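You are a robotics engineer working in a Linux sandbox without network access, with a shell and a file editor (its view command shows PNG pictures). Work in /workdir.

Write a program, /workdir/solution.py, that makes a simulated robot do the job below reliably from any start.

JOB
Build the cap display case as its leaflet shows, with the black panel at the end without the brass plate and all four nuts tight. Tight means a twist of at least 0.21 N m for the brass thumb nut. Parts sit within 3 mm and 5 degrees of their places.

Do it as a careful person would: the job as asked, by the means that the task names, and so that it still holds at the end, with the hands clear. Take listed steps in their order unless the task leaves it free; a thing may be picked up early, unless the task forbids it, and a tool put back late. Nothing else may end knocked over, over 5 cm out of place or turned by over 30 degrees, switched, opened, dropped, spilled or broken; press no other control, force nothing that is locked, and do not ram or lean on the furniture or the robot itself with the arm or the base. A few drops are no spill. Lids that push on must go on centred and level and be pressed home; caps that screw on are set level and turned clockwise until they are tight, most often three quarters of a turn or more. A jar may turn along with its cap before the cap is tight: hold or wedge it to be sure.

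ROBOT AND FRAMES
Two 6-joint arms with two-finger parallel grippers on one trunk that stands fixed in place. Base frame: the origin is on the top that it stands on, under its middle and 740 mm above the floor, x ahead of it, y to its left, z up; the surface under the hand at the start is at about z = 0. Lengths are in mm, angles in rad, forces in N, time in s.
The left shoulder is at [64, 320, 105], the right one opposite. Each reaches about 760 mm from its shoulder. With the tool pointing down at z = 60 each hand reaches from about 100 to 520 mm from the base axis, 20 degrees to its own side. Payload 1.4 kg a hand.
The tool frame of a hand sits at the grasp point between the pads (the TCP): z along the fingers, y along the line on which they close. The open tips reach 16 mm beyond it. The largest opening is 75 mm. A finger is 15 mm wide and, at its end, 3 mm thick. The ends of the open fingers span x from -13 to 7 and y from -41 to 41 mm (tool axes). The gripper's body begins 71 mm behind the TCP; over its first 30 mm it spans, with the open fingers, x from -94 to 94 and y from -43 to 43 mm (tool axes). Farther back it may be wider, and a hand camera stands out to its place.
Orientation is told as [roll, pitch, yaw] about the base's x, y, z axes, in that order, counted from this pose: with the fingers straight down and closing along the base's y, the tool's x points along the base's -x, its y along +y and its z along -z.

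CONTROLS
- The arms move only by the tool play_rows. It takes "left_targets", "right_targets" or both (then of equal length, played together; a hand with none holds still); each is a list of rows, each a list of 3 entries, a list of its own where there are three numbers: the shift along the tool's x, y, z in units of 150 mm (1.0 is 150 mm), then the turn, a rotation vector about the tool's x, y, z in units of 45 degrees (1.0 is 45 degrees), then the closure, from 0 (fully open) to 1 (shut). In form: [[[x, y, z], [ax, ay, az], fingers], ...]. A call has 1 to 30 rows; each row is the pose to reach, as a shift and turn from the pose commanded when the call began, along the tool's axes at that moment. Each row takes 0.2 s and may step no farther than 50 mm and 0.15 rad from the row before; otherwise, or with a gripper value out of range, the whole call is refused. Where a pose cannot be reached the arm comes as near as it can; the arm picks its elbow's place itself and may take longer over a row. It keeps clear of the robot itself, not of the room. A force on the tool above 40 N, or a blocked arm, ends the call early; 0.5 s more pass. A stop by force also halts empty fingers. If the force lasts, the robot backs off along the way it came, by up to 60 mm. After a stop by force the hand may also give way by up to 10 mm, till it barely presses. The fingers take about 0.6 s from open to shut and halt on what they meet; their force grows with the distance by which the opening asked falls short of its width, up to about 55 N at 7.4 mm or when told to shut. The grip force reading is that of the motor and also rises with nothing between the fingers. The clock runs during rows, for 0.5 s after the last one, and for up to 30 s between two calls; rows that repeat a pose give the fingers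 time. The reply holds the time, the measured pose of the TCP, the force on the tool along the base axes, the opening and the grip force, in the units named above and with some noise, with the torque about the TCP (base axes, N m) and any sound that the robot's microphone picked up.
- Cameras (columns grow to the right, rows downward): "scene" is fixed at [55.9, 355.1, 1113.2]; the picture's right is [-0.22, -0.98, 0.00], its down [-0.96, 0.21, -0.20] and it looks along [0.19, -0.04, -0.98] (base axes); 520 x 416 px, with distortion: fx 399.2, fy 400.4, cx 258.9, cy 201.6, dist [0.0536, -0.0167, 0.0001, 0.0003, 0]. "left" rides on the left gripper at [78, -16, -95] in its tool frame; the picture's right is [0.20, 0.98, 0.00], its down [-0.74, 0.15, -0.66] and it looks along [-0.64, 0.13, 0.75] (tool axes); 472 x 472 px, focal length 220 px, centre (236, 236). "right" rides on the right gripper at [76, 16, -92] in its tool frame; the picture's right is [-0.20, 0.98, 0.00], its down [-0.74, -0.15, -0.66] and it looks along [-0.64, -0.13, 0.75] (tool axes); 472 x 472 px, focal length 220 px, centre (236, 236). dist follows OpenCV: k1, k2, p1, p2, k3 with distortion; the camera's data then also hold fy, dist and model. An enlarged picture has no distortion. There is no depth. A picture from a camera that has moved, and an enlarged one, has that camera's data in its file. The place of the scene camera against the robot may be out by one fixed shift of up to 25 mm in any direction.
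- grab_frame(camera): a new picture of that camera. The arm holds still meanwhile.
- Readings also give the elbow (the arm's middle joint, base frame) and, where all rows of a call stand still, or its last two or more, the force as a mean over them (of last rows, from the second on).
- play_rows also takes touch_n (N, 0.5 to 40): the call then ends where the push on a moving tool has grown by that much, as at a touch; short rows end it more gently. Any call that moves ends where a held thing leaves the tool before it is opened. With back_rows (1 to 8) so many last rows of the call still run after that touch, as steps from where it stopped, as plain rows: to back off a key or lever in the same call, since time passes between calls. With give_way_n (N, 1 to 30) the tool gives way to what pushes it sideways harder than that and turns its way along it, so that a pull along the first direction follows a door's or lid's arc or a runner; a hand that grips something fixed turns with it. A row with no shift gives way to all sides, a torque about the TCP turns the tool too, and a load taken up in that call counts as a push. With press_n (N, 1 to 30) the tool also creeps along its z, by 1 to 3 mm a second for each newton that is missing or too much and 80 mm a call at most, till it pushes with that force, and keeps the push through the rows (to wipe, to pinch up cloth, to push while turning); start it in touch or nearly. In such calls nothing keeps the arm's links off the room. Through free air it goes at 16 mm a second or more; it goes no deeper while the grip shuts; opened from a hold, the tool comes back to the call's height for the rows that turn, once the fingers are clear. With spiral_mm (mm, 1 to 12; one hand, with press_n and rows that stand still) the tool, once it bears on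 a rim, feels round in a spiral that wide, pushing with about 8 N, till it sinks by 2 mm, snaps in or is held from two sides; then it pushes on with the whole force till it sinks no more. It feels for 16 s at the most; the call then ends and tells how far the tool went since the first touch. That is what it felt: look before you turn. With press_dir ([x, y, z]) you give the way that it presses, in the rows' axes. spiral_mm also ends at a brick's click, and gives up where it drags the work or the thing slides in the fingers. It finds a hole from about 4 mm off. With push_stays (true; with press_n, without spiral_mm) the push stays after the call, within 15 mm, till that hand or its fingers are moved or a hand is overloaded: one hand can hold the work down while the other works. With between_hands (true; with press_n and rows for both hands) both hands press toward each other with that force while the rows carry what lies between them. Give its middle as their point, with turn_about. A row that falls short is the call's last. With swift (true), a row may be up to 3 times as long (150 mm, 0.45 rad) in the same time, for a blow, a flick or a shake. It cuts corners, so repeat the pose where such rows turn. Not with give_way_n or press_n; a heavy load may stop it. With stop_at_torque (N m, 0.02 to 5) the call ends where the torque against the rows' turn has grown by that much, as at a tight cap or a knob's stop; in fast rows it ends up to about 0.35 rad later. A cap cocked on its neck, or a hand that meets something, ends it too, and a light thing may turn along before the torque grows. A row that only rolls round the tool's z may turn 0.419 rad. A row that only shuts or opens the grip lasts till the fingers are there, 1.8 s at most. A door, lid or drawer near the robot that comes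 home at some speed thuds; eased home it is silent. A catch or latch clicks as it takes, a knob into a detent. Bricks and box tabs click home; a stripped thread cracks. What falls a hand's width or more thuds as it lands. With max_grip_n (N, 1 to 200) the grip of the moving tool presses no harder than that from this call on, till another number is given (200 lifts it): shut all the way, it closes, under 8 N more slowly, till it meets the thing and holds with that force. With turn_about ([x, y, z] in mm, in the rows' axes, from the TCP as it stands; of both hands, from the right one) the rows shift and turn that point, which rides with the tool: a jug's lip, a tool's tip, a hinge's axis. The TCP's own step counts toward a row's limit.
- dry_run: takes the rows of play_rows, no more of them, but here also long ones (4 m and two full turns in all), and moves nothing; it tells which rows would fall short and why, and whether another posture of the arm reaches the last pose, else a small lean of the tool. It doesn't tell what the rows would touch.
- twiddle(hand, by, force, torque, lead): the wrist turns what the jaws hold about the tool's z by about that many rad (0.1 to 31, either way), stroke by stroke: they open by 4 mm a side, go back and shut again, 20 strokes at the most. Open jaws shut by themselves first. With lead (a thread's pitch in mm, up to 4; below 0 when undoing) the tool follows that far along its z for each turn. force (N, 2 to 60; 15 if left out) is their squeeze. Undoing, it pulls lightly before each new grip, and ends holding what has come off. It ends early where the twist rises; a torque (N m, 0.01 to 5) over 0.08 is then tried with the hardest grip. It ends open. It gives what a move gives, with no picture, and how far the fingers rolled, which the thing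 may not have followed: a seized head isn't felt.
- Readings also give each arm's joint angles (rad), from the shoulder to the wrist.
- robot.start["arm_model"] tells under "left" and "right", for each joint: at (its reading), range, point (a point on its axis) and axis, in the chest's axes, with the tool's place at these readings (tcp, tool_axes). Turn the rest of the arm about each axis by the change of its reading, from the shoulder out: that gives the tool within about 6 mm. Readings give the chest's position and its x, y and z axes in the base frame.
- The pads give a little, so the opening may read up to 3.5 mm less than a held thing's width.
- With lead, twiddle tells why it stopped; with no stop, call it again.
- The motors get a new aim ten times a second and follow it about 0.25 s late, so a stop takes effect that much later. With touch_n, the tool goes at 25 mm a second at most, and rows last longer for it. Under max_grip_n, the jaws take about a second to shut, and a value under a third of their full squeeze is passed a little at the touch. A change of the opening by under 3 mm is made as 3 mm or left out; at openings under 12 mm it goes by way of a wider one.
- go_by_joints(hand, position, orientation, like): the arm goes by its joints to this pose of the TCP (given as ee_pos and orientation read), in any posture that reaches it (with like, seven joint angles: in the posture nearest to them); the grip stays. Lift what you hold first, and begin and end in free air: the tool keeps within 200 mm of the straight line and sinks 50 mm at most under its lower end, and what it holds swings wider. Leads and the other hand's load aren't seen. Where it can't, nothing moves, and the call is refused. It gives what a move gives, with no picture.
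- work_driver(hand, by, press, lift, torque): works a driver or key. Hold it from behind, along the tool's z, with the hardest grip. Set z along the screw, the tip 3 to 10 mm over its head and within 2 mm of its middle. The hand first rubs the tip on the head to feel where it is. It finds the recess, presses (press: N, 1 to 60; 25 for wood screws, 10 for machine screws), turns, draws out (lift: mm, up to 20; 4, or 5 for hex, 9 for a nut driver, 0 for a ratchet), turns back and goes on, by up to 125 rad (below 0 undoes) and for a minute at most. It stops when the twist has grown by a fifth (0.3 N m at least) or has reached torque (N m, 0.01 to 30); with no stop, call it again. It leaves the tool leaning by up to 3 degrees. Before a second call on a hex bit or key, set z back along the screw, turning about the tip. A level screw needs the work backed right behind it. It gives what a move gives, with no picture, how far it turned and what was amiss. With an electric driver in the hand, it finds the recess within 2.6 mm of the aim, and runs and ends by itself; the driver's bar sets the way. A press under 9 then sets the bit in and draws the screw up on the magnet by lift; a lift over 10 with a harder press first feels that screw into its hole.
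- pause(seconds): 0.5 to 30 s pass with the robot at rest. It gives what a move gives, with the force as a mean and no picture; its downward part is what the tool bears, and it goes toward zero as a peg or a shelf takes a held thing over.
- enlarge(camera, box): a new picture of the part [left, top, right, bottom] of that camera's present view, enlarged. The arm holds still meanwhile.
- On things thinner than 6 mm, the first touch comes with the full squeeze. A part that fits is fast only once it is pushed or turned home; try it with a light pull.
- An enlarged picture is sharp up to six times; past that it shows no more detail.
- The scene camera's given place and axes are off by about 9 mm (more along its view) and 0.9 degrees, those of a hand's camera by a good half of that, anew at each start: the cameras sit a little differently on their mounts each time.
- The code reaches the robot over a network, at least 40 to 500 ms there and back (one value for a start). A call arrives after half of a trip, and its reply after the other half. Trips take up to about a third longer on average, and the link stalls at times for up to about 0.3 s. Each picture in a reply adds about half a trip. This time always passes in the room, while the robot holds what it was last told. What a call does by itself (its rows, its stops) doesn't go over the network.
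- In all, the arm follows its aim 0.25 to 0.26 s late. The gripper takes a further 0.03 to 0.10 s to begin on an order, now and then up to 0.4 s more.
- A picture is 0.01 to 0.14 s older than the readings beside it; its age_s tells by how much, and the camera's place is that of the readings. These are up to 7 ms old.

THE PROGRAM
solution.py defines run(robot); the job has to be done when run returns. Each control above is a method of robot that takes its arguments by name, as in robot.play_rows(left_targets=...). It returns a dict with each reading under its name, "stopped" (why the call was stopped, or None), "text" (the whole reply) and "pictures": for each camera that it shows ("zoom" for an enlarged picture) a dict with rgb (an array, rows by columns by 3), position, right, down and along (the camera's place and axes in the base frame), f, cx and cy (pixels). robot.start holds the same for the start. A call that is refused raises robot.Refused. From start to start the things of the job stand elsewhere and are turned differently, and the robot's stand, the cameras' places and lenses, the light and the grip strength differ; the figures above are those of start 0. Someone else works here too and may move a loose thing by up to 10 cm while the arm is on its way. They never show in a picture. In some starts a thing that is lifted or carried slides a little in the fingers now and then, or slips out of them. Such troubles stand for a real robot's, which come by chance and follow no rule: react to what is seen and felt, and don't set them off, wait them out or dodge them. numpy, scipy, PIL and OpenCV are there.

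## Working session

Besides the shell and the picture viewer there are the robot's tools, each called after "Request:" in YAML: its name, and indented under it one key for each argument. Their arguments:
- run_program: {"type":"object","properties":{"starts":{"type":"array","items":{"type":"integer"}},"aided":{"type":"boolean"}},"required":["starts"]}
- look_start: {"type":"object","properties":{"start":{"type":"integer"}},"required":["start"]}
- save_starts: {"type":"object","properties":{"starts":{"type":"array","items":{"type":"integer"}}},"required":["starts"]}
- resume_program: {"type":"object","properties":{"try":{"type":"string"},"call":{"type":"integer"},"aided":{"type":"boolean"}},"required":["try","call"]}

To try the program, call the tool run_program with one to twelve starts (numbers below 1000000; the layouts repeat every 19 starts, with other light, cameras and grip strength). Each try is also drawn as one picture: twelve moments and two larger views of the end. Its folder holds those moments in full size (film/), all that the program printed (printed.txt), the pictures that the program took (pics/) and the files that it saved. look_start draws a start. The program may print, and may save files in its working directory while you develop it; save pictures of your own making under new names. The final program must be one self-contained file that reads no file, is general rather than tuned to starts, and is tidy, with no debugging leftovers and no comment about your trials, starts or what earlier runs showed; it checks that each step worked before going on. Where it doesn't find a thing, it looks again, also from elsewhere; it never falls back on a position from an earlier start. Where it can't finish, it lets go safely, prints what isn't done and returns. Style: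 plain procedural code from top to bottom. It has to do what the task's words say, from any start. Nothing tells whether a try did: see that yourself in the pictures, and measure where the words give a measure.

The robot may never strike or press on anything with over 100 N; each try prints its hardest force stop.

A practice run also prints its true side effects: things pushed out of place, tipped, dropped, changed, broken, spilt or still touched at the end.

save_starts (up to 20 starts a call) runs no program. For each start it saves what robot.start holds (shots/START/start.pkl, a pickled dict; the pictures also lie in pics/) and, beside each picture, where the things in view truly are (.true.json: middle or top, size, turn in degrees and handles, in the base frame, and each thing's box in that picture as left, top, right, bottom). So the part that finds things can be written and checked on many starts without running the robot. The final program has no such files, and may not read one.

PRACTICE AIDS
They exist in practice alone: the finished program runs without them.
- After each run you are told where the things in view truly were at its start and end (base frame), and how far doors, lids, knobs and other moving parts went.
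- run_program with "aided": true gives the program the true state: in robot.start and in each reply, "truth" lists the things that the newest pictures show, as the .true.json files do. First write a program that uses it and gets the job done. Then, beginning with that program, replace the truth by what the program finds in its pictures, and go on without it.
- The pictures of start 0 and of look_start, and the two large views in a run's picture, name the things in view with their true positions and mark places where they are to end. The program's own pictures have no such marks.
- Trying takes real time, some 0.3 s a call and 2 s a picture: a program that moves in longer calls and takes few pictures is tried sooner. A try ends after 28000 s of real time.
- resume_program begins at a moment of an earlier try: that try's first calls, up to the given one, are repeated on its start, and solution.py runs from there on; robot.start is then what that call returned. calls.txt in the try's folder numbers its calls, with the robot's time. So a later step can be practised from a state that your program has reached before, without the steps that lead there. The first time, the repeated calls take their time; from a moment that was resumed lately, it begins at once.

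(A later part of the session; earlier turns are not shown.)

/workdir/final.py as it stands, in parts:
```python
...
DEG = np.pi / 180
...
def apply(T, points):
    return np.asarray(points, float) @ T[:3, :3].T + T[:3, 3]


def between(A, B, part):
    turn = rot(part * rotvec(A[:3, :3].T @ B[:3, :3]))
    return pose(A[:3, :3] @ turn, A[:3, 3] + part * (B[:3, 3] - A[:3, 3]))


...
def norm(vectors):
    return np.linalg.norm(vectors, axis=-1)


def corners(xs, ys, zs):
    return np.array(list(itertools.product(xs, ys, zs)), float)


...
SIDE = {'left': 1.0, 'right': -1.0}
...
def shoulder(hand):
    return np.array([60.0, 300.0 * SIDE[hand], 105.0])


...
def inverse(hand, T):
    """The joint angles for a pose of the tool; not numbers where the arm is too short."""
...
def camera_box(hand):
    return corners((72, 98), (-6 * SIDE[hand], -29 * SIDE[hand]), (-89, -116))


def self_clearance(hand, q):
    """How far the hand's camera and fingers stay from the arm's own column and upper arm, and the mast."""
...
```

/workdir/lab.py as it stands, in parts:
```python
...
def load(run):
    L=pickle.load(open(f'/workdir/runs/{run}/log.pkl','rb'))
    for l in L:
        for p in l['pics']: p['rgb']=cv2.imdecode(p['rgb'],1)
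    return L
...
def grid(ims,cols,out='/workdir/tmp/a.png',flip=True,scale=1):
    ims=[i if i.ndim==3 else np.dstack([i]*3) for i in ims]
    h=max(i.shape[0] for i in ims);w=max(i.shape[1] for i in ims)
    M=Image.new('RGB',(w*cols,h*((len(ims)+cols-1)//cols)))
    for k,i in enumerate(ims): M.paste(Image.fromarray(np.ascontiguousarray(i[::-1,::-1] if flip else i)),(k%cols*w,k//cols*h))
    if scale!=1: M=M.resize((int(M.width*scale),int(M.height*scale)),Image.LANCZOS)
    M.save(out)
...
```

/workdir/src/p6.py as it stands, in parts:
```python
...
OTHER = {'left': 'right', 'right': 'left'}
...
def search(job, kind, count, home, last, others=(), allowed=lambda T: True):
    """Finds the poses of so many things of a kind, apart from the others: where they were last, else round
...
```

```bash
cd /workdir/tmp; cat > sc.py <<'EOF'
from t4 import *
import re,collections
out,Q=pickle.load(open('/workdir/runs/031_start1/dry.pkl','rb'))
R=[];C=collections.Counter()
for hand,target,path,text in out:
    m=re.search(r'fall short: row ([\d, ]+) \(row (\d+): (.*?); short by ([\d.]+) mm and ([\d.]+)',text)
    if not m: C[hand,target,text[:22]]+=1; R.append((hand,target,path[6:],None,None)) if 'every row' in text else None; continue
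    k=int(m[2])-7; C[hand,target,m[3][:40],k>0]+=1
    if k>0 and 'meet' in m[3]: R.append((hand,target,path[6:6+k+1],m[3],(float(m[4]),float(m[5]))))
if __name__=='__main__':
  for k,v in sorted(C.items(),key=str): print(k,v)
  for hand,target,P,why,short in R:
    if why and target=='own' and hand=='right':
        T=between(P[-1],P[-2],min(short[0]/8,1)); q=inverse(hand,T)
        print(hand,target,why[19:],short,T[:3,3].round(),'tilt %.0f'%(np.arccos(-T[2,2])/DEG),q.round(2),'sc %.0f'%self_clearance(hand,q))
EOF
python3 sc.py | cut -c1-170 | head -90
```

```text
('left', 'mast', "the arm would meet the robot's body", False) 8
('left', 'mast', "the arm would meet the robot's body", True) 34
('left', 'mast', 'every row is in reach') 1
('left', 'mast', 'joint 4 at its end (1 is at the shoulder', False) 13
('left', 'mast', 'joint 4, 6 at its end (1 is at the shoul', False) 2
('left', 'mast', 'joint 6 at its end (1 is at the shoulder', False) 2
('left', 'other', "the arm would meet the robot's body", False) 19
('left', 'other', "the arm would meet the robot's body", True) 56
('left', 'other', 'every row is in reach') 16
('left', 'other', 'joint 4 at its end (1 is at the shoulder', False) 33
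('left', 'other', 'joint 4, 6 at its end (1 is at the shoul', False) 2
('left', 'other', 'joint 6 at its end (1 is at the shoulder', False) 1
('left', 'other', 'the arm would meet the other arm', True) 33
('left', 'own', "the arm would meet the robot's body", False) 9
('left', 'own', "the arm would meet the robot's body", True) 104
('left', 'own', 'every row is in reach') 37
('left', 'own', 'joint 4 at its end (1 is at the shoulder', False) 5
('left', 'own', 'joint 6 at its end (1 is at the shoulder', False) 5
('right', 'mast', "the arm would meet the robot's body", False) 15
('right', 'mast', "the arm would meet the robot's body", True) 67
('right', 'mast', 'every row is in reach') 6
('right', 'mast', 'joint 4 at its end (1 is at the shoulder', False) 2
('right', 'mast', 'joint 4, 6 at its end (1 is at the shoul', False) 1
('right', 'mast', 'joint 6 at its end (1 is at the shoulder', False) 2
('right', 'mast', 'the arm would meet the other arm', False) 7
('right', 'own', "the arm would meet the robot's body", False) 4
('right', 'own', "the arm would meet the robot's body", True) 196
('right', 'own', 'every row is in reach') 60
right own the robot's body (4.0, 0.0) [ 254. -357.   33.] tilt 52 [-0.59 -0.95  2.91  0.38  0.49  0.42] sc 53
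right own the robot's body (8.0, 0.0) [ 126. -435.   47.] tilt 42 [-0.57 -0.59  2.6   1.09 -0.73 -1.5 ] sc 121
right own the robot's body (10.0, 0.0) [ 216. -178.   28.] tilt 37 [ 0.5  -0.69  2.74  0.51  0.3   0.42] sc 54
right own the robot's body (5.0, 0.0) [  89. -386.  126.] tilt 8 [-1.13 -0.68  2.25  1.45  0.07  0.54] sc 50
right own the robot's body (9.0, 0.0) [ 256. -272.   25.] tilt 18 [ 0.12 -0.36  2.51  0.68  0.09  0.28] sc 46
right own the robot's body (3.0, 0.0) [ 139. -421.   34.] tilt 45 [-0.34 -0.66  2.71  0.96 -0.78 -1.15] sc 88
right own the robot's body (6.0, 0.0) [ 131. -255.   91.] tilt 3 [ 0.41 -0.65  2.39  1.35 -0.01 -0.32] sc 52
right own the robot's body (4.0, 0.0) [ 197. -317.   38.] tilt 21 [ 0.   -0.57  2.56  1.06 -0.35 -1.29] sc 102
right own the robot's body (8.0, 0.0) [ 193. -286.   31.] tilt 41 [-0.46 -0.4   2.58  1.21  0.68  1.95] sc 98
right own the robot's body (7.0, 0.0) [ 133. -411.   26.] tilt 32 [-1.35 -0.71  2.69  1.    0.53  1.29] sc 80
right own the robot's body (4.0, 0.0) [ 205. -248.  121.] tilt 32 [ 0.29 -0.84  2.38  1.08  0.17  0.5 ] sc 43
right own the robot's body (9.0, 0.0) [ 257. -324.   60.] tilt 56 [-0.39 -1.15  2.88  0.48  0.4   0.29] sc 45
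right own the robot's body (3.0, 0.0) [ 120. -475.   29.] tilt 11 [-1.23 -0.29  2.45  0.8   0.04  0.22] sc 46
right own the robot's body (8.0, 0.0) [ 100. -156.   19.] tilt 4 [ 1.42 -0.31  2.51  0.89  0.03  0.56] sc 55
right own the robot's body (10.0, 0.0) [ 251. -354.  110.] tilt 41 [-0.2  -0.82  2.49  0.78 -0.12 -0.15] sc 47
right own the robot's body (3.0, 0.0) [ 101. -439.   36.] tilt 5 [-1.18 -0.38  2.48  0.97  0.04  0.52] sc 47
right own the robot's body (9.0, 0.0) [ 171. -225.   20.] tilt 31 [ 0.96 -0.58  2.66  1.03 -0.54 -1.58] sc 99
right own the robot's body (7.0, 0.0) [ 248. -318.   22.] tilt 25 [-0.04 -0.51  2.63  0.61 -0.12 -0.21] sc 51
right own the robot's body (5.0, 0.0) [ 175. -299.   11.] tilt 22 [-0.15 -0.79  2.75  0.94  0.31  0.88] sc 53
right own the robot's body (4.0, 0.0) [ 147. -109.   35.] tilt 32 [ 1.22 -0.58  2.65  0.51 -0.07  0.13] sc 51
right own the robot's body (7.0, 0.0) [ 190. -372.   14.] tilt 33 [-0.34 -0.91  2.82  0.71 -0.26 -0.42] sc 53
right own the robot's body (5.0, 0.0) [ 134. -164.   16.] tilt 41 [ 0.57 -0.34  2.6   1.    0.71  1.66] sc 122
right own the robot's body (3.0, 0.0) [ 178. -421.    8.] tilt 1 [-0.75 -0.13  2.43  0.83  0.    0.19] sc 47
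right own the robot's body (8.0, 0.0) [ 120. -145.   31.] tilt 37 [ 0.86 -0.71  2.7   0.77  0.53  0.91] sc 63
right own the robot's body (4.0, 0.0) [ 190. -294.   38.] tilt 9 [ 0.15 -0.54  2.54  1.04  0.13  0.95] sc 76
right own the robot's body (3.0, 0.0) [ 119. -492.   26.] tilt 55 [-1.81 -0.64  2.83  0.46  0.86  0.96] sc 93
right own the robot's body (7.0, 0.0) [ 177. -363.   25.] tilt 32 [-0.89 -0.48  2.6   1.11  0.56  1.66] sc 96
right own the robot's body (8.0, 0.0) [ 194. -289.   24.] tilt 11 [ 0.   -0.52  2.59  1.01 -0.18 -1.21] sc 95
right own the robot's body (6.0, 0.0) [ 182. -250.   25.] tilt 30 [ 0.59 -0.93  2.76  0.87 -0.31 -0.57] sc 55
right own the robot's body (6.0, 0.0) [ 192. -308.  115.] tilt 17 [-0.07 -0.68  2.3   1.22  0.04  0.14] sc 35
right own the robot's body (7.0, 0.0) [ 181. -245.   35.] tilt 5 [ 0.65 -0.52  2.56  1.05  0.06  1.16] sc 93
right own the robot's body (4.0, 0.0) [ 191. -344.   32.] tilt 29 [-0.04 -0.67  2.64  0.99 -0.47 -1.19] sc 109
right own the robot's body (9.0, 0.0) [ 215. -423.   12.] tilt 25 [-0.68 -0.46  2.65  0.52  0.02  0.04] sc 50
right own the robot's body (9.0, 0.0) [ 143. -435.   13.] tilt 37 [-0.6  -0.65  2.76  0.72 -0.58 -0.81] sc 88
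right own the robot's body (4.0, 0.0) [ 173. -346.   77.] tilt 9 [-0.52 -0.59  2.41  1.24 -0.13 -1.  ] sc 79
right own the robot's body (5.0, 0.0) [ 119. -201.   22.] tilt 12 [ 0.96 -0.67  2.67  0.95 -0.07 -0.51] sc 60
right own the robot's body (8.0, 0.0) [ 169. -377.   36.] tilt 15 [-0.61 -0.54  2.55  1.11 -0.26 -1.49] sc 94
right own the robot's body (4.0, 0.0) [ 167. -338.   28.] tilt 0 [-0.59 -0.47  2.57  1.04 -0.   -0.71] sc 79
right own the robot's body (10.0, 0.0) [ 113. -177.   30.] tilt 13 [ 1.14 -0.55  2.58  0.99 -0.2  -1.03] sc 99
right own the robot's body (4.0, 0.0) [ 200. -257.   76.] tilt 39 [ 0.65 -0.98  2.61  0.98 -0.47 -0.66] sc 54
right own the robot's body (7.0, 0.0) [ 230. -147.   13.] tilt 42 [ 0.69 -0.6   2.82  0.19  0.08  0.07] sc 79
right own the robot's body (10.0, 0.0) [ 215. -410.  139.] tilt 50 [-0.86 -0.97  2.47  0.84  0.41  0.55] sc 47
right own the robot's body (10.0, 0.0) [ 169. -223.   34.] tilt 10 [ 0.74 -0.57  2.57  1.03  0.14  1.15] sc 95
right own the robot's body (7.0, 0.0) [ 81. -88.  56.] tilt 45 [ 1.52 -0.83  2.74  0.45 -0.09 -0.09] sc 58
right own the robot's body (8.0, 0.0) [ 182. -244.   39.] tilt 26 [ 0.17 -0.47  2.52  1.11  0.46  1.34] sc 91
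right own the robot's body (8.0, 0.0) [ 195. -466.  136.] tilt 56 [-0.58 -0.96  2.56  0.63 -0.43 -0.11] sc 49
right own the robot's body (10.0, 0.0) [ 219. -389.   38.] tilt 11 [-0.5  -0.32  2.43  0.84  0.03  0.17] sc 46
right own the robot's body (6.0, 0.0) [ 130. -143.   11.] tilt 44 [ 0.65 -0.36  2.65  0.85  0.76  1.57] sc 125
right own the robot's body (10.0, 0.0) [ 191. -245.  165.] tilt 56 [ 1.1  -1.14  2.39  1.18 -0.74 -0.66] sc 37
right own the robot's body (8.0, 0.0) [ 127. -148.   32.] tilt 43 [ 0.64 -0.45  2.61  0.97  0.76  1.55] sc 112
right own the robot's body (4.0, 0.0) [ 172. -279.  111.] tilt 9 [ 0.35 -0.68  2.31  1.47  0.15  1.56] sc 54
right own the robot's body (3.0, 0.0) [ 180. -419.   83.] tilt 17 [-0.79 -0.51  2.36  1.01  0.09  0.29] sc 40
right own the robot's body (5.0, 0.0) [ 189. -321.    9.] tilt 9 [-0.21 -0.48  2.64  0.83 -0.06 -0.39] sc 55
right own the robot's body (5.0, 0.0) [ 116. -122.   12.] tilt 23 [ 1.3  -0.49  2.65  0.57 -0.08 -0.19] sc 52
right own the robot's body (6.0, 0.0) [ 165. -326.   57.] tilt 22 [-0.12 -0.88  2.59  1.12 -0.22 -0.6 ] sc 53
right own the robot's body (10.0, 0.0) [ 151. -161.   18.] tilt 19 [ 1.02 -0.52  2.63  0.71 -0.1  -0.29] sc 48
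right own the robot's body (11.0, 0.0) [ 144. -424.   34.] tilt 37 [-0.56 -0.73  2.69  0.97 -0.61 -1.43] sc 122
right own the robot's body (6.0, 0.0) [ 110. -387.   90.] tilt 2 [-1.25 -0.57  2.37  1.33 -0.02 -0.59] sc 60
right own the robot's body (5.0, 0.0) [ 246. -315.   24.] tilt 17 [-0.08 -0.38  2.53  0.7  -0.04 -0.13] sc 47
right own the robot's body (9.0, 0.0) [ 128. -416.   41.] tilt 38 [-1.56 -0.78  2.68  1.05  0.64  1.25] sc 65
right own the robot's body (10.0, 0.0) [  70. -166.   95.] tilt 12 [ 1.52 -0.58  2.34  1.19  0.07  0.35] sc 32
right own the robot's body (6.0, 0.0) [ 193. -191.  105.] tilt 25 [ 0.64 -0.64  2.35  1.01  0.1   0.22] sc 42
```

```bash
cd /workdir/tmp; cat > sc2.py <<'EOF'
from sc import *
import matplotlib; matplotlib.use('Agg'); import matplotlib.pyplot as plt
fig,ax=plt.subplots(1,2,figsize=(16,10))
for hand,target,P,why,short in R:
    if not why: continue
    T=between(P[-1],P[-2],min(short[0]/8,1))
    pts=apply(T,np.vstack([camera_box(hand),corners((-13,7),(-40,40),(16,)),corners((-95,8),(-50,50),(-55,-110))]))
    a=ax[0] if 'body' in why else ax[1]
    s=a.scatter(pts[:,0],pts[:,1],c=pts[:,2],s=6,vmin=0,vmax=200,cmap='jet')
for a in ax: a.set_aspect(1); a.grid()
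plt.colorbar(s); plt.savefig('a.png',dpi=80)
EOF
python3 sc2.py
```

```text
Traceback (most recent call last):
  File "/workdir/tmp/sc2.py", line 2, in <module>
    import matplotlib; matplotlib.use('Agg'); import matplotlib.pyplot as plt
    ^^^^^^^^^^^^^^^^^
ModuleNotFoundError: No module named 'matplotlib'
```

View /workdir/tmp/a.png

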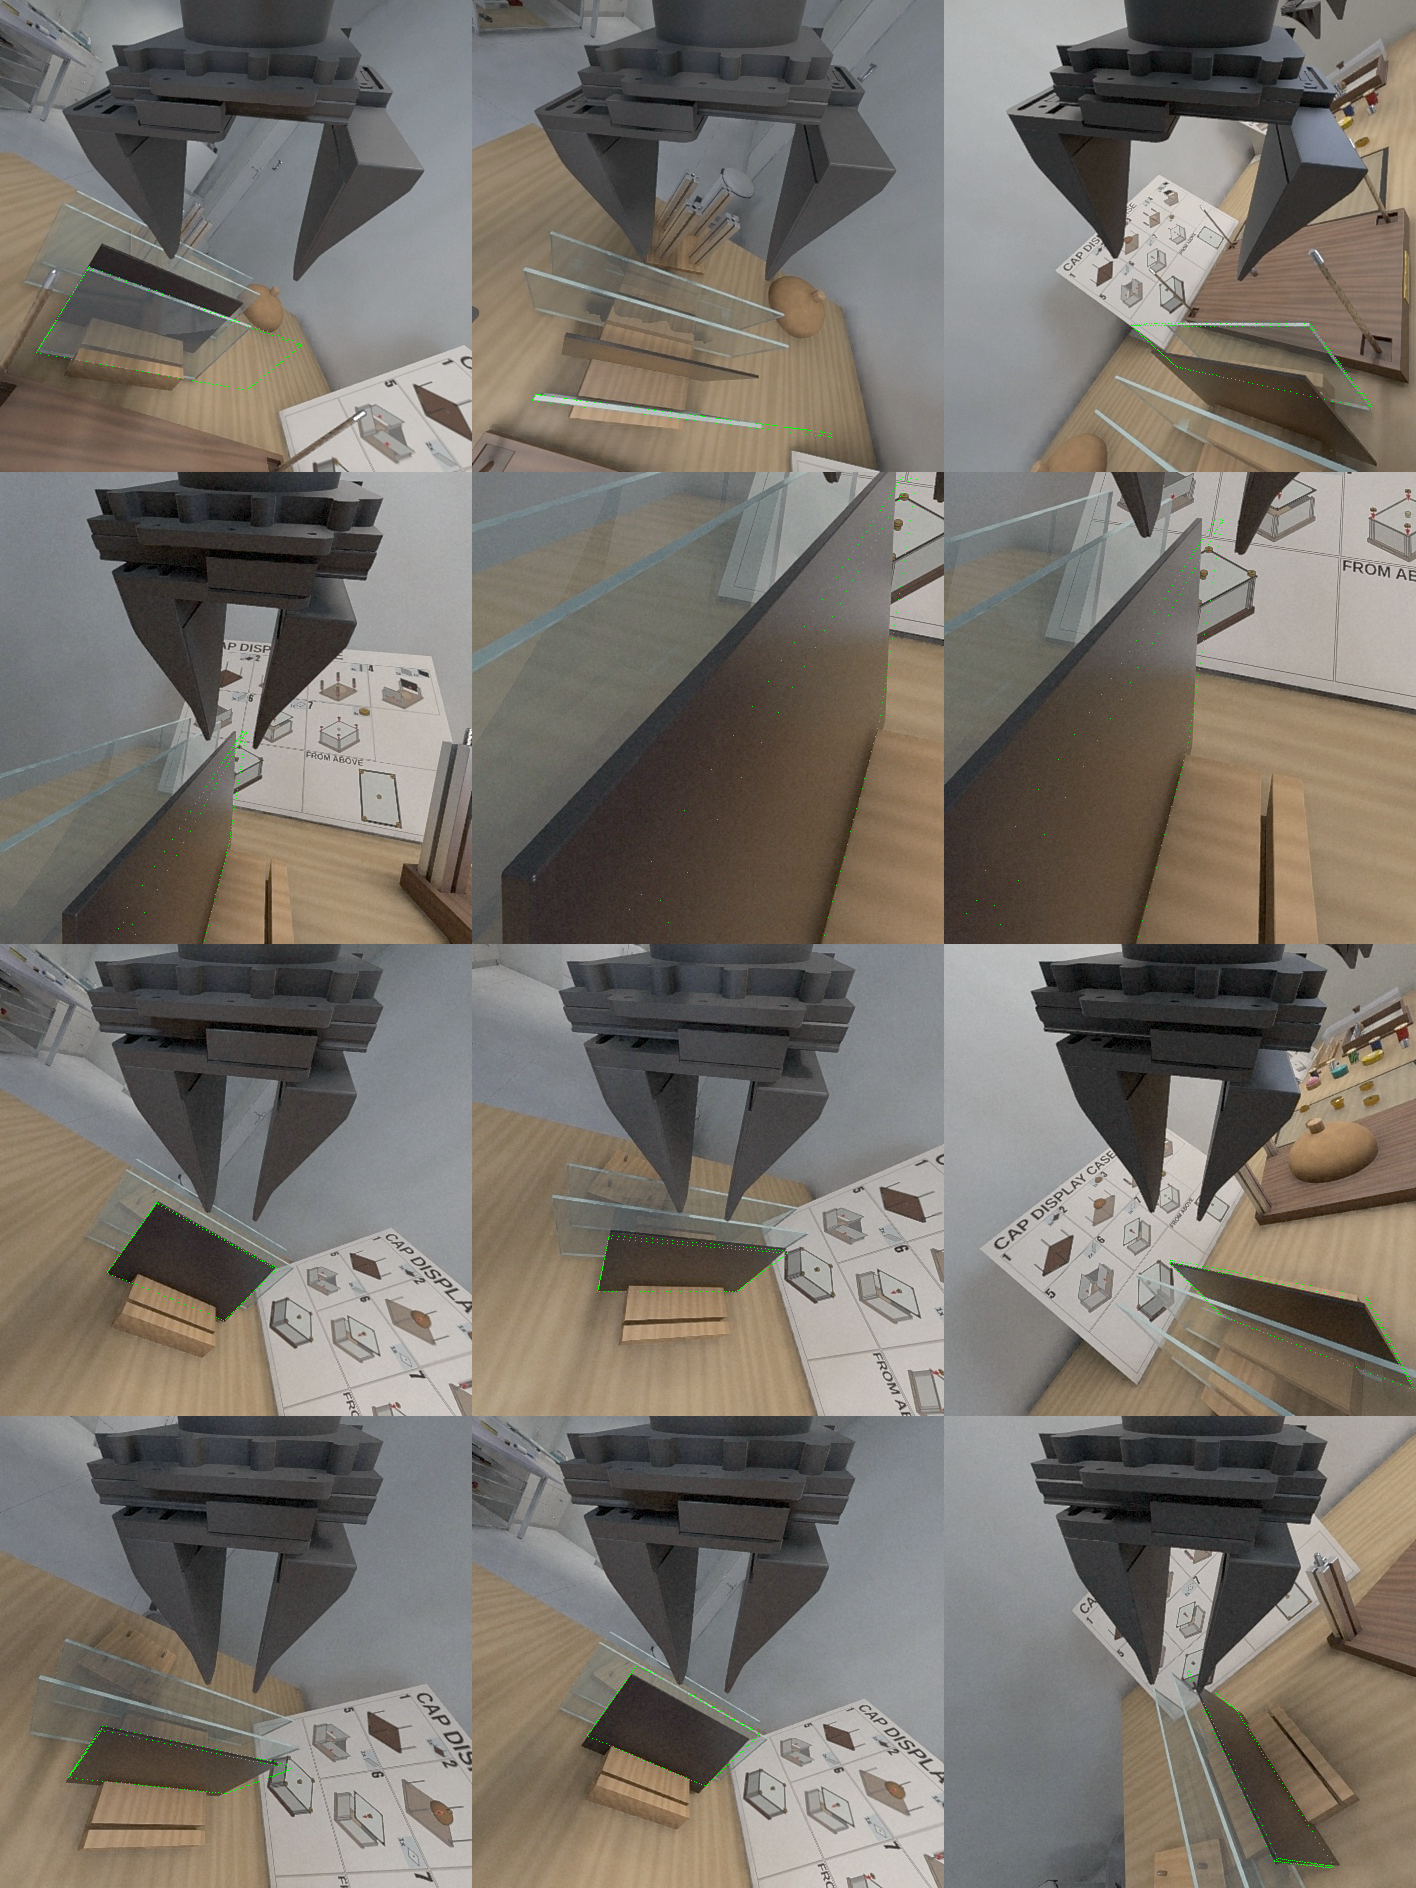

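```bash
cd /workdir/tmp; cat > sc2.py <<'EOF'
from sc import *
from scipy.optimize import least_squares
B=[];F=[]
for hand,target,P,why,short in R:
    if why:
        if short[0]>12 or short[1]>0.01: continue
        B.append((hand,target,why,between(P[-1],P[-2],short[0]/8)))
        if len(P)>3: F.append((hand,target,None,P[-4]))
    else: F.append((hand,target,None,P[-1]))
def prep(L):
    T=np.array([x[3] for x in L]); q=np.array([inverse(x[0],x[3]) for x in L]); s=np.array([SIDE[x[0]] for x in L]); return T,q,s
b,f=prep(B),prep(F)
if __name__=='__main__':
  for (hand,target,why,T) in B:
    if target!='own' :
        pts=apply(T,np.vstack([camera_box(hand),corners((-13,7),(-40,40),(16,)),corners((-95,8),(-50,50),(-55,-110))]))
        c=shoulder(OTHER[hand])[:2] if target=='other' else 0
        d=norm(pts[:,:2]-c); k=d.argmin()
        print(hand,target,why[19:],T[:3,3].round(),'tilt %.0f'%(np.arccos(-T[2,2])/DEG),k,pts[k].round(),'d %.0f'%d[k], 'minx',pts[pts[:,0].argmin()].round())
EOF
python3 sc2.py | awk 'NR%2==0' | cut -c1-150 | head -100
```

```text
left other the robot's body [116. -98.  16.] tilt 24 12 [  97. -177.  105.] d 129 minx [34. 15. 82.]
left other the robot's body [ 100. -130.   10.] tilt 3 12 [  35. -212.   70.] d 92 minx [  35. -212.   70.]
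left other the robot's body [ 141. -146.   12.] tilt 11 12 [  98. -233.   84.] d 77 minx [  89. -122.  119.]
left other the other arm [ 177. -266.   25.] tilt 47 16 [ 115. -254.   65.] d 72 minx [  69. -156.   39.]
left other the other arm [ 163. -229.  184.] tilt 46 13 [  91. -256.  317.] d 54 minx [  63. -111.  191.]
left other the robot's body [147. -59.  27.] tilt 42 12 [ 125. -116.  131.] d 196 minx [36. 47. 47.]
left other the other arm [ 186. -260.    6.] tilt 55 13 [ 125. -251.  146.] d 81 minx [  90. -139.   -9.]
left other the other arm [ 196. -168.   33.] tilt 51 17 [ 101. -214.   94.] d 96 minx [  42. -183.   30.]
left other the robot's body [ 152. -236.   35.] tilt 43 12 [  95. -250.  140.] d 61 minx [  95. -250.  140.]
left other the robot's body [ 137. -160.   25.] tilt 50 17 [  50. -202.   98.] d 99 minx [ -15. -172.   27.]
left other the robot's body [ 162. -236.   18.] tilt 53 12 [ 113. -254.  127.] d 70 minx [ 105. -148.   78.]
left other the robot's body [  96. -171.   22.] tilt 38 12 [  43. -209.  124.] d 93 minx [  43. -209.  124.]
left other the other arm [ 179. -219.   20.] tilt 22 12 [ 133. -288.  107.] d 74 minx [ 126. -172.  119.]
left other the robot's body [ 202. -278.   34.] tilt 56 17 [ 100. -243.   88.] d 70 minx [  78. -188.   17.]
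left other the other arm [ 180. -255.   29.] tilt 33 17 [  97. -254.  117.] d 59 minx [  47. -190.   74.]
left other the robot's body [ 108. -143.   34.] tilt 13 12 [  78. -235.  106.] d 67 minx [ 41. -36. 124.]
left other the other arm [ 181. -254.   28.] tilt 35 12 [ 133. -303.  128.] d 73 minx [ 127. -187.  114.]
left other the robot's body [ 220. -209.    9.] tilt 26 7 [  77. -210.   70.] d 92 minx [  77. -210.   70.]
left other the robot's body [ 134. -174.   49.] tilt 16 13 [ 116. -259.  177.] d 69 minx [ 40. -85. 133.]
left other the robot's body [ 158. -220.   29.] tilt 28 16 [  99. -232.   75.] d 78 minx [  37. -141.   86.]
left other the robot's body [ 160. -245.   20.] tilt 51 12 [ 110. -261.  128.] d 63 minx [ 110. -261.  128.]
left other the other arm [ 148. -267.  147.] tilt 56 12 [  99. -280.  256.] d 44 minx [  88. -177.  201.]
left other the robot's body [ 158. -161.   17.] tilt 4 12 [ 106. -250.   79.] d 68 minx [ 106. -250.   79.]
left other the robot's body [ 146. -175.   10.] tilt 14 12 [ 127. -266.   86.] d 75 minx [ 76. -69.  98.]
left other the robot's body [ 128. -154.   37.] tilt 3 12 [  82. -248.   98.] d 57 minx [  78. -142.  147.]
left other the other arm [ 181. -238.   30.] tilt 44 12 [ 117. -266.  127.] d 66 minx [ 113. -228.  167.]
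left other the robot's body [ 217. -293.   13.] tilt 52 17 [ 124. -256.   83.] d 78 minx [  89. -206.   13.]
left other the other arm [ 160. -269.   34.] tilt 57 8 [ 117. -280.   36.] d 60 minx [ 110. -264.  144.]
left other the other arm [ 175. -241.   24.] tilt 31 16 [ 115. -253.   67.] d 72 minx [  51. -163.   73.]
left other the robot's body [  83. -173.   29.] tilt 21 14 [ 113. -251.  116.] d 72 minx [  15. -230.  111.]
left other the robot's body [ 166. -161.   37.] tilt 50 13 [ 113. -218.  169.] d 98 minx [  17. -120.   32.]
left other the robot's body [ 134. -159.    6.] tilt 4 17 [ 100. -200.  115.] d 108 minx [  24. -147.  114.]
left other the robot's body [ 151. -194.   23.] tilt 12 16 [ 104. -219.   75.] d 92 minx [  41. -138.  116.]
left other the other arm [ 178. -251.   28.] tilt 37 13 [ 135. -279.  173.] d 78 minx [  98. -123.   63.]
left other the robot's body [ 162. -204.   28.] tilt 24 12 [ 134. -280.  118.] d 77 minx [ 91. -83.  93.]
left other the robot's body [ 149. -193.   13.] tilt 33 12 [  88. -229.  111.] d 76 minx [  88. -229.  111.]
left other the robot's body [ 155. -234.   53.] tilt 38 12 [ 105. -274.  155.] d 52 minx [ 105. -274.  155.]
left other the other arm [ 163. -186.   35.] tilt 39 17 [  79. -220.  115.] d 82 minx [  11. -186.   62.]
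left other the robot's body [  86. -176.   11.] tilt 40 12 [  33. -208.  114.] d 96 minx [  33. -208.  114.]
left other the other arm [ 190. -184.   18.] tilt 50 17 [  93. -217.   83.] d 89 minx [  36. -185.   19.]
left other the robot's body [ 166. -213.   37.] tilt 52 12 [ 128. -249.  146.] d 85 minx [ 72. -91.  31.]
left other the robot's body [ 134. -154.   13.] tilt 22 12 [ 105. -233.   99.] d 81 minx [ 68. -33.  84.]
left other the robot's body [ 121. -152.   23.] tilt 4 16 [  83. -185.   79.] d 117 minx [  20. -112.  133.]
left other the robot's body [ 166. -226.   33.] tilt 34 12 [ 135. -288.  132.] d 76 minx [ 88. -99.  74.]
left mast the robot's body [60. 68. 34.] tilt 10 17 [ 33.  19. 141.] d 38 minx [-57.  43. 132.]
left mast the robot's body [79. 56. 54.] tilt 11 16 [ 26.  49. 107.] d 56 minx [ -2. 148. 149.]
left mast the robot's body [ 82. -56.  24.] tilt 18 17 [ 26. -18. 125.] d 31 minx [ 26. -18. 125.]
left mast the robot's body [85. 66. 34.] tilt 20 12 [ 30.   0. 119.] d 30 minx [ 30.   0. 119.]
left mast the robot's body [191. -28.   6.] tilt 39 7 [48. 25. 35.] d 54 minx [48. 25. 35.]
left mast the robot's body [116. -23.  52.] tilt 48 17 [ 23.  30. 110.] d 38 minx [ 23.  30. 110.]
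left mast the robot's body [107.  -2.  24.] tilt 15 16 [53.  8. 75.] d 54 minx [ 50.  22. 128.]
left mast the robot's body [ 122. -105.   32.] tilt 52 3 [53. 16. 45.] d 55 minx [ 46. -33.  92.]
left mast the robot's body [ 149. -116.   19.] tilt 53 5 [ 16. -43.  11.] d 46 minx [  4. -63.  11.]
left mast the robot's body [164. -57.  37.] tilt 31 5 [ 26. -18.  86.] d 32 minx [ 19. -40.  86.]
left mast the robot's body [137. -12.   6.] tilt 17 5 [ 10. -29.  88.] d 30 minx [ 10. -29.  88.]
left mast the robot's body [92. 38. 24.] tilt 11 2 [ 0. 22. 96.] d 22 minx [-30.  27. 118.]
left mast the robot's body [146. -93.  32.] tilt 28 5 [ 25. -21.  89.] d 33 minx [ 13. -40.  92.]
left mast the robot's body [119. 192.  87.] tilt 29 12 [ 62. 144. 182.] d 156 minx [ 62. 144. 182.]
left mast the robot's body [52. 26. 74.] tilt 25 17 [ -8. -17. 171.] d 18 minx [-89.  14. 138.]
left mast the robot's body [  92. -106.   16.] tilt 48 17 [ 42. -24.  90.] d 49 minx [ 42. -65.  54.]
left mast the robot's body [107. -17.  20.] tilt 20 16 [57. 10. 69.] d 58 minx [ 56. -87. 104.]
right mast the robot's body [100. -19.  28.] tilt 28 14 [ 34.  21. 121.] d 40 minx [ 34.  21. 121.]
right mast the robot's body [ 69. -74.  33.] tilt 16 14 [-11. -22. 107.] d 24 minx [-11. -22. 107.]
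right mast the robot's body [122.  98.  12.] tilt 27 5 [-1. 31. 70.] d 31 minx [-13.  51.  70.]
right mast the robot's body [105. -15.  38.] tilt 50 15 [ 46. -21. 180.] d 51 minx [ 29. -85. 101.]
right mast the robot's body [110. -69.   6.] tilt 26 14 [71. -4. 99.] d 71 minx [ 61. -96.  55.]
right mast the robot's body [ 85. -50.  39.] tilt 50 14 [ 32. -46. 147.] d 57 minx [ 32. -46. 147.]
right mast the robot's body [ 92. -92.  29.] tilt 13 14 [ 36. -15. 104.] d 39 minx [ 36. -15. 104.]
right mast the robot's body [132.  -8. 127.] tilt 44 1 [  2.  17. 161.] d 18 minx [-17.  20. 143.]
right mast the robot's body [62. 53. 25.] tilt 13 2 [ 13. -27.  96.] d 30 minx [  5. -58. 116.]
right mast the robot's body [153.  -4.  30.] tilt 19 7 [ 20. -15. 107.] d 25 minx [ 20. -15. 107.]
right mast the robot's body [98. 37. 26.] tilt 18 18 [61. -8. 73.] d 61 minx [ 19.  81. 105.]
right mast the robot's body [78. -9. 67.] tilt 50 14 [ 24.  -9. 175.] d 25 minx [ 24.  -9. 175.]
right mast the robot's body [193.  62.   7.] tilt 41 5 [51. 13. 29.] d 53 minx [43. 34. 29.]
right mast the robot's body [127.  24.   9.] tilt 7 14 [27. 38. 75.] d 47 minx [27. 38. 75.]
right mast the robot's body [168.  15.  19.] tilt 21 5 [35.  4. 92.] d 36 minx [32. 27. 92.]
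right mast the robot's body [90. 78. 21.] tilt 41 19 [48. -5. 99.] d 48 minx [ 37. 108. 125.]
right mast the robot's body [102. -53.   8.] tilt 15 14 [ 15. -32.  88.] d 35 minx [ 15. -32.  88.]
right mast the robot's body [116. 102.  24.] tilt 15 7 [ 14.  23. 110.] d 27 minx [ 14.  23. 110.]
right mast the robot's body [87. 96. 66.] tilt 11 5 [  3.  12. 161.] d 12 minx [-14.  27. 161.]
right mast the robot's body [ 99. -34.  20.] tilt 22 15 [ 56.  19. 157.] d 59 minx [ 43. -76. 119.]
right mast the robot's body [ 158. -145.   25.] tilt 27 14 [112. -82. 117.] d 139 minx [ 104. -198.  119.]
right mast the robot's body [ 60. -40.  22.] tilt 43 14 [  1. -43. 127.] d 43 minx [  1. -43. 127.]
right mast the robot's body [ 78. -77.   7.] tilt 11 12 [44. 13. 80.] d 46 minx [-17. -65.  80.]
right mast the robot's body [ 76. -78.  36.] tilt 3 14 [-24. -46.  96.] d 52 minx [-24. -46.  96.]
right mast the robot's body [ 52. -43.  12.] tilt 41 14 [ -9. -42. 116.] d 43 minx [ -9. -42. 116.]
right mast the robot's body [125. -21.   6.] tilt 50 18 [ 58. -35.  35.] d 68 minx [  21. -135.    5.]
right mast the robot's body [99. 19. 23.] tilt 45 14 [ 43.  31. 130.] d 53 minx [ 43.  31. 130.]
right mast the robot's body [69. 84. 27.] tilt 29 18 [55. 23. 68.] d 60 minx [-10.  85. 118.]
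right mast the robot's body [112. -11.  28.] tilt 18 14 [ 23.  -8. 109.] d 24 minx [ 23.  -8. 109.]
right mast the robot's body [102.  16.  31.] tilt 18 18 [ 53. -11.  81.] d 54 minx [ 48.  87. 113.]
right mast the robot's body [108. -31.   9.] tilt 24 14 [43. 18. 98.] d 46 minx [43. 18. 98.]
right mast the robot's body [ 47. -42.  31.] tilt 50 9 [  3. -50.  31.] d 50 minx [ -4. -57. 139.]
right mast the robot's body [159.  89.  27.] tilt 36 5 [33. 12. 62.] d 35 minx [20. 31. 62.]
right mast the robot's body [ 50.  39. 108.] tilt 34 18 [-14.  23. 143.] d 27 minx [-33. -86. 146.]
```

```bash
cd /workdir/tmp; cat > sc3.py <<'EOF'
from sc2 import *
def seg(p,a,w,L): 
    t=np.clip(((p-a)*w).sum(-1),0,L); return norm(p-a-t[...,None]*w)
names='colr colh upr mastr beamx beamz beamr'.split()
# balls: x,y(side-scaled),z,r, mirrored?
B0=[(85,-17,-103,18),(-42,80,-80,15),(-42,-80,-80,15),(-42,0,-110,35),(-3,38,5,6),(-3,-38,5,6),(-42,0,-170,35),(-80,35,-60,15),(-80,-35,-60,15),(-5,40,-60,15),(-5,-40,-60,15),(40,-8,-125,20)]
x0=np.r_[50,105,35,25,0,20,40,np.ravel(B0)]
def clear(x,d,parts=False):
    T,q,s=d; b=x[7:].reshape(-1,4)
    loc=b[None,:,:3]*np.stack([0*s+1,s,0*s+1],1)[:,None]
    p=np.einsum('nij,nbj->nbi',T[:,:3,:3],loc)+T[:,None,:3,3]
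    base=np.stack([0*s+60,300*s,0*s],1)[:,None]; Z=np.array([0,0,1.])
    root=base+np.stack([20*np.cos(q[:,0]),20*np.sin(q[:,0]),0*s+105],1)[:,None]
    way=np.stack([np.sin(q[:,1])*np.cos(q[:,0]),np.sin(q[:,1])*np.sin(q[:,0]),np.cos(q[:,1])],1)[:,None]
    D=np.stack([seg(p,base,Z,x[1])-x[0],seg(p,base*[1,-1,1],Z,400)-x[0]-8,seg(p,root,way,264)-x[2],norm(p[...,:2])-x[3],np.hypot(p[...,0]-x[4],p[...,2]-x[5])-x[6]],-1)-b[None,:,3:]
    return D if parts else D.min((1,2))
def res(x): return np.r_[clear(x,b),np.minimum(clear(x,f),0),(x-x0)/8]
r=least_squares(res,x0,loss='soft_l1',f_scale=3); x=r.x
print(dict(zip(names,x[:7].round(1)))); print(x[7:].reshape(-1,4).round())
c=clear(x,b); D=clear(x,b,True)
for t in 'own','other','mast':
    m=np.array([k[1]==t for k in B]); print(t,m.sum(),np.percentile(c[m],[0,5,25,50,75,95,99,100]).round(1))
print('free',np.percentile(clear(x,f),[0,2,5,25]))
print(collections.Counter(np.unravel_index(d.argmin(),d.shape) for d in D).most_common())
for k in np.argsort(-c)[:14]: print(B[k][:3],B[k][3][:3,3].round(),b[1][k].round(2),c[k].round(),np.unravel_index(D[k].argmin(),D[k].shape))
EOF
python3 sc3.py | sed 's/np.int64//g;s/np.float64//g'
```

```text
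{'colr': (41.2), 'colh': (105.2), 'upr': (40.4), 'mastr': (19.2), 'beamx': (27.4), 'beamz': (49.8), 'beamr': (2.5)}
[[  82.  -17. -114.   25.]
 [ -31.   77.  -94.   -4.]
 [ -31. -104.  -68.  -15.]
 [ -37.   18. -116.   23.]
 [   2.   43.   -9.   13.]
 [   4.  -75.  -30.    5.]
 [ -45.   55. -197.   26.]
 [ -60.   34.  -11.   31.]
 [ -90.  -63.  -62.   13.]
 [  -1.   55.  -63.   21.]
 [   9.  -67.  -74.    6.]
 [  25.   -0. -130.   22.]]
own 300 [-17.7  -6.3  -1.9  -0.1   2.1  23.5  36.6  46.3]
other 89 [-24.9 -14.   -3.    1.    4.9  19.   29.5  30.3]
mast 101 [-18.2 -12.6  -2.1   0.8   4.9  12.9  17.3  17.4]
free [-17.67  -8.34  -2.25   7.52]
[(((0), (2)), 116), (((9), (2)), 62), (((0), (4)), 48), (((10), (2)), 43), (((8), (1)), 38), (((5), (4)), 30), (((0), (3)), 25), (((11), (2)), 21), (((8), (3)), 18), (((2), (1)), 13), (((7), (4)), 9), (((0), (0)), 8), (((6), (2)), 8), (((4), (2)), 5), (((2), (2)), 4), (((10), (1)), 4), (((10), (4)), 4), (((10), (3)), 4), (((2), (3)), 4), (((5), (2)), 3), (((5), (1)), 3), (((9), (4)), 2), (((1), (2)), 2), (((10), (0)), 2), (((7), (1)), 2), (((11), (3)), 2), (((7), (3)), 2), (((3), (3)), 2), (((8), (4)), 1), (((9), (0)), 1), (((11), (4)), 1), (((2), (0)), 1), (((0), (1)), 1), (((5), (3)), 1)]
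('right', 'own', "the arm would meet the robot's body") [ 236. -448.   24.] [-1.   -0.62  2.84  0.21  0.57  0.62] 46.0 ((0), (0))
('right', 'own', "the arm would meet the robot's body") [ 234. -211.    7.] [ 0.59 -0.49  2.69  0.51 -0.28 -0.54] 41.0 ((0), (2))
('left', 'own', "the arm would meet the robot's body") [249. 178.  31.] [-0.88 -0.58  2.75  0.32  0.5   0.31] 40.0 ((0), (2))
('right', 'own', "the arm would meet the robot's body") [ 130. -143.   11.] [ 0.65 -0.36  2.65  0.85  0.76  1.57] 37.0 ((10), (2))
('left', 'own', "the arm would meet the robot's body") [242. 426.  17.] [ 0.8  -0.47  2.68  0.42 -0.4  -0.61] 36.0 ((0), (2))
('right', 'own', "the arm would meet the robot's body") [ 200. -481.    6.] [-1.01 -0.28  2.57  0.45  0.23  0.4 ] 32.0 ((0), (2))
('right', 'own', "the arm would meet the robot's body") [ 146. -434.   14.] [-0.88 -0.54  2.65  0.78 -0.31 -0.87] 32.0 ((9), (2))
('left', 'own', "the arm would meet the robot's body") [233. 232.  27.] [-0.71 -0.71  2.76  0.59  0.55  0.77] 32.0 ((11), (2))
('left', 'other', "the arm would meet the robot's body") [ 220. -209.    9.] [-1.32  1.06  0.68  1.19  0.41  1.09] 30.0 ((0), (1))
('left', 'other', "the arm would meet the robot's body") [ 134. -159.    6.] [-1.36  0.9   0.98  1.21  0.06  0.98] 29.0 ((5), (1))
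('right', 'own', "the arm would meet the robot's body") [  99. -146.   20.] [ 1.17 -0.33  2.51  0.92 -0.08 -1.04] 29.0 ((9), (2))
('right', 'own', "the arm would meet the robot's body") [ 110. -138.   23.] [ 1.16 -0.41  2.54  0.89  0.35  1.24] 29.0 ((10), (2))
('left', 'own', "the arm would meet the robot's body") [221. 209.  70.] [-1.1  -0.83  2.71  0.77  0.86  0.96] 29.0 ((11), (2))
('left', 'own', "the arm would meet the robot's body") [143. 448.  12.] [ 0.66 -0.55  2.72  0.73  0.64  1.18] 28.0 ((6), (2))
```

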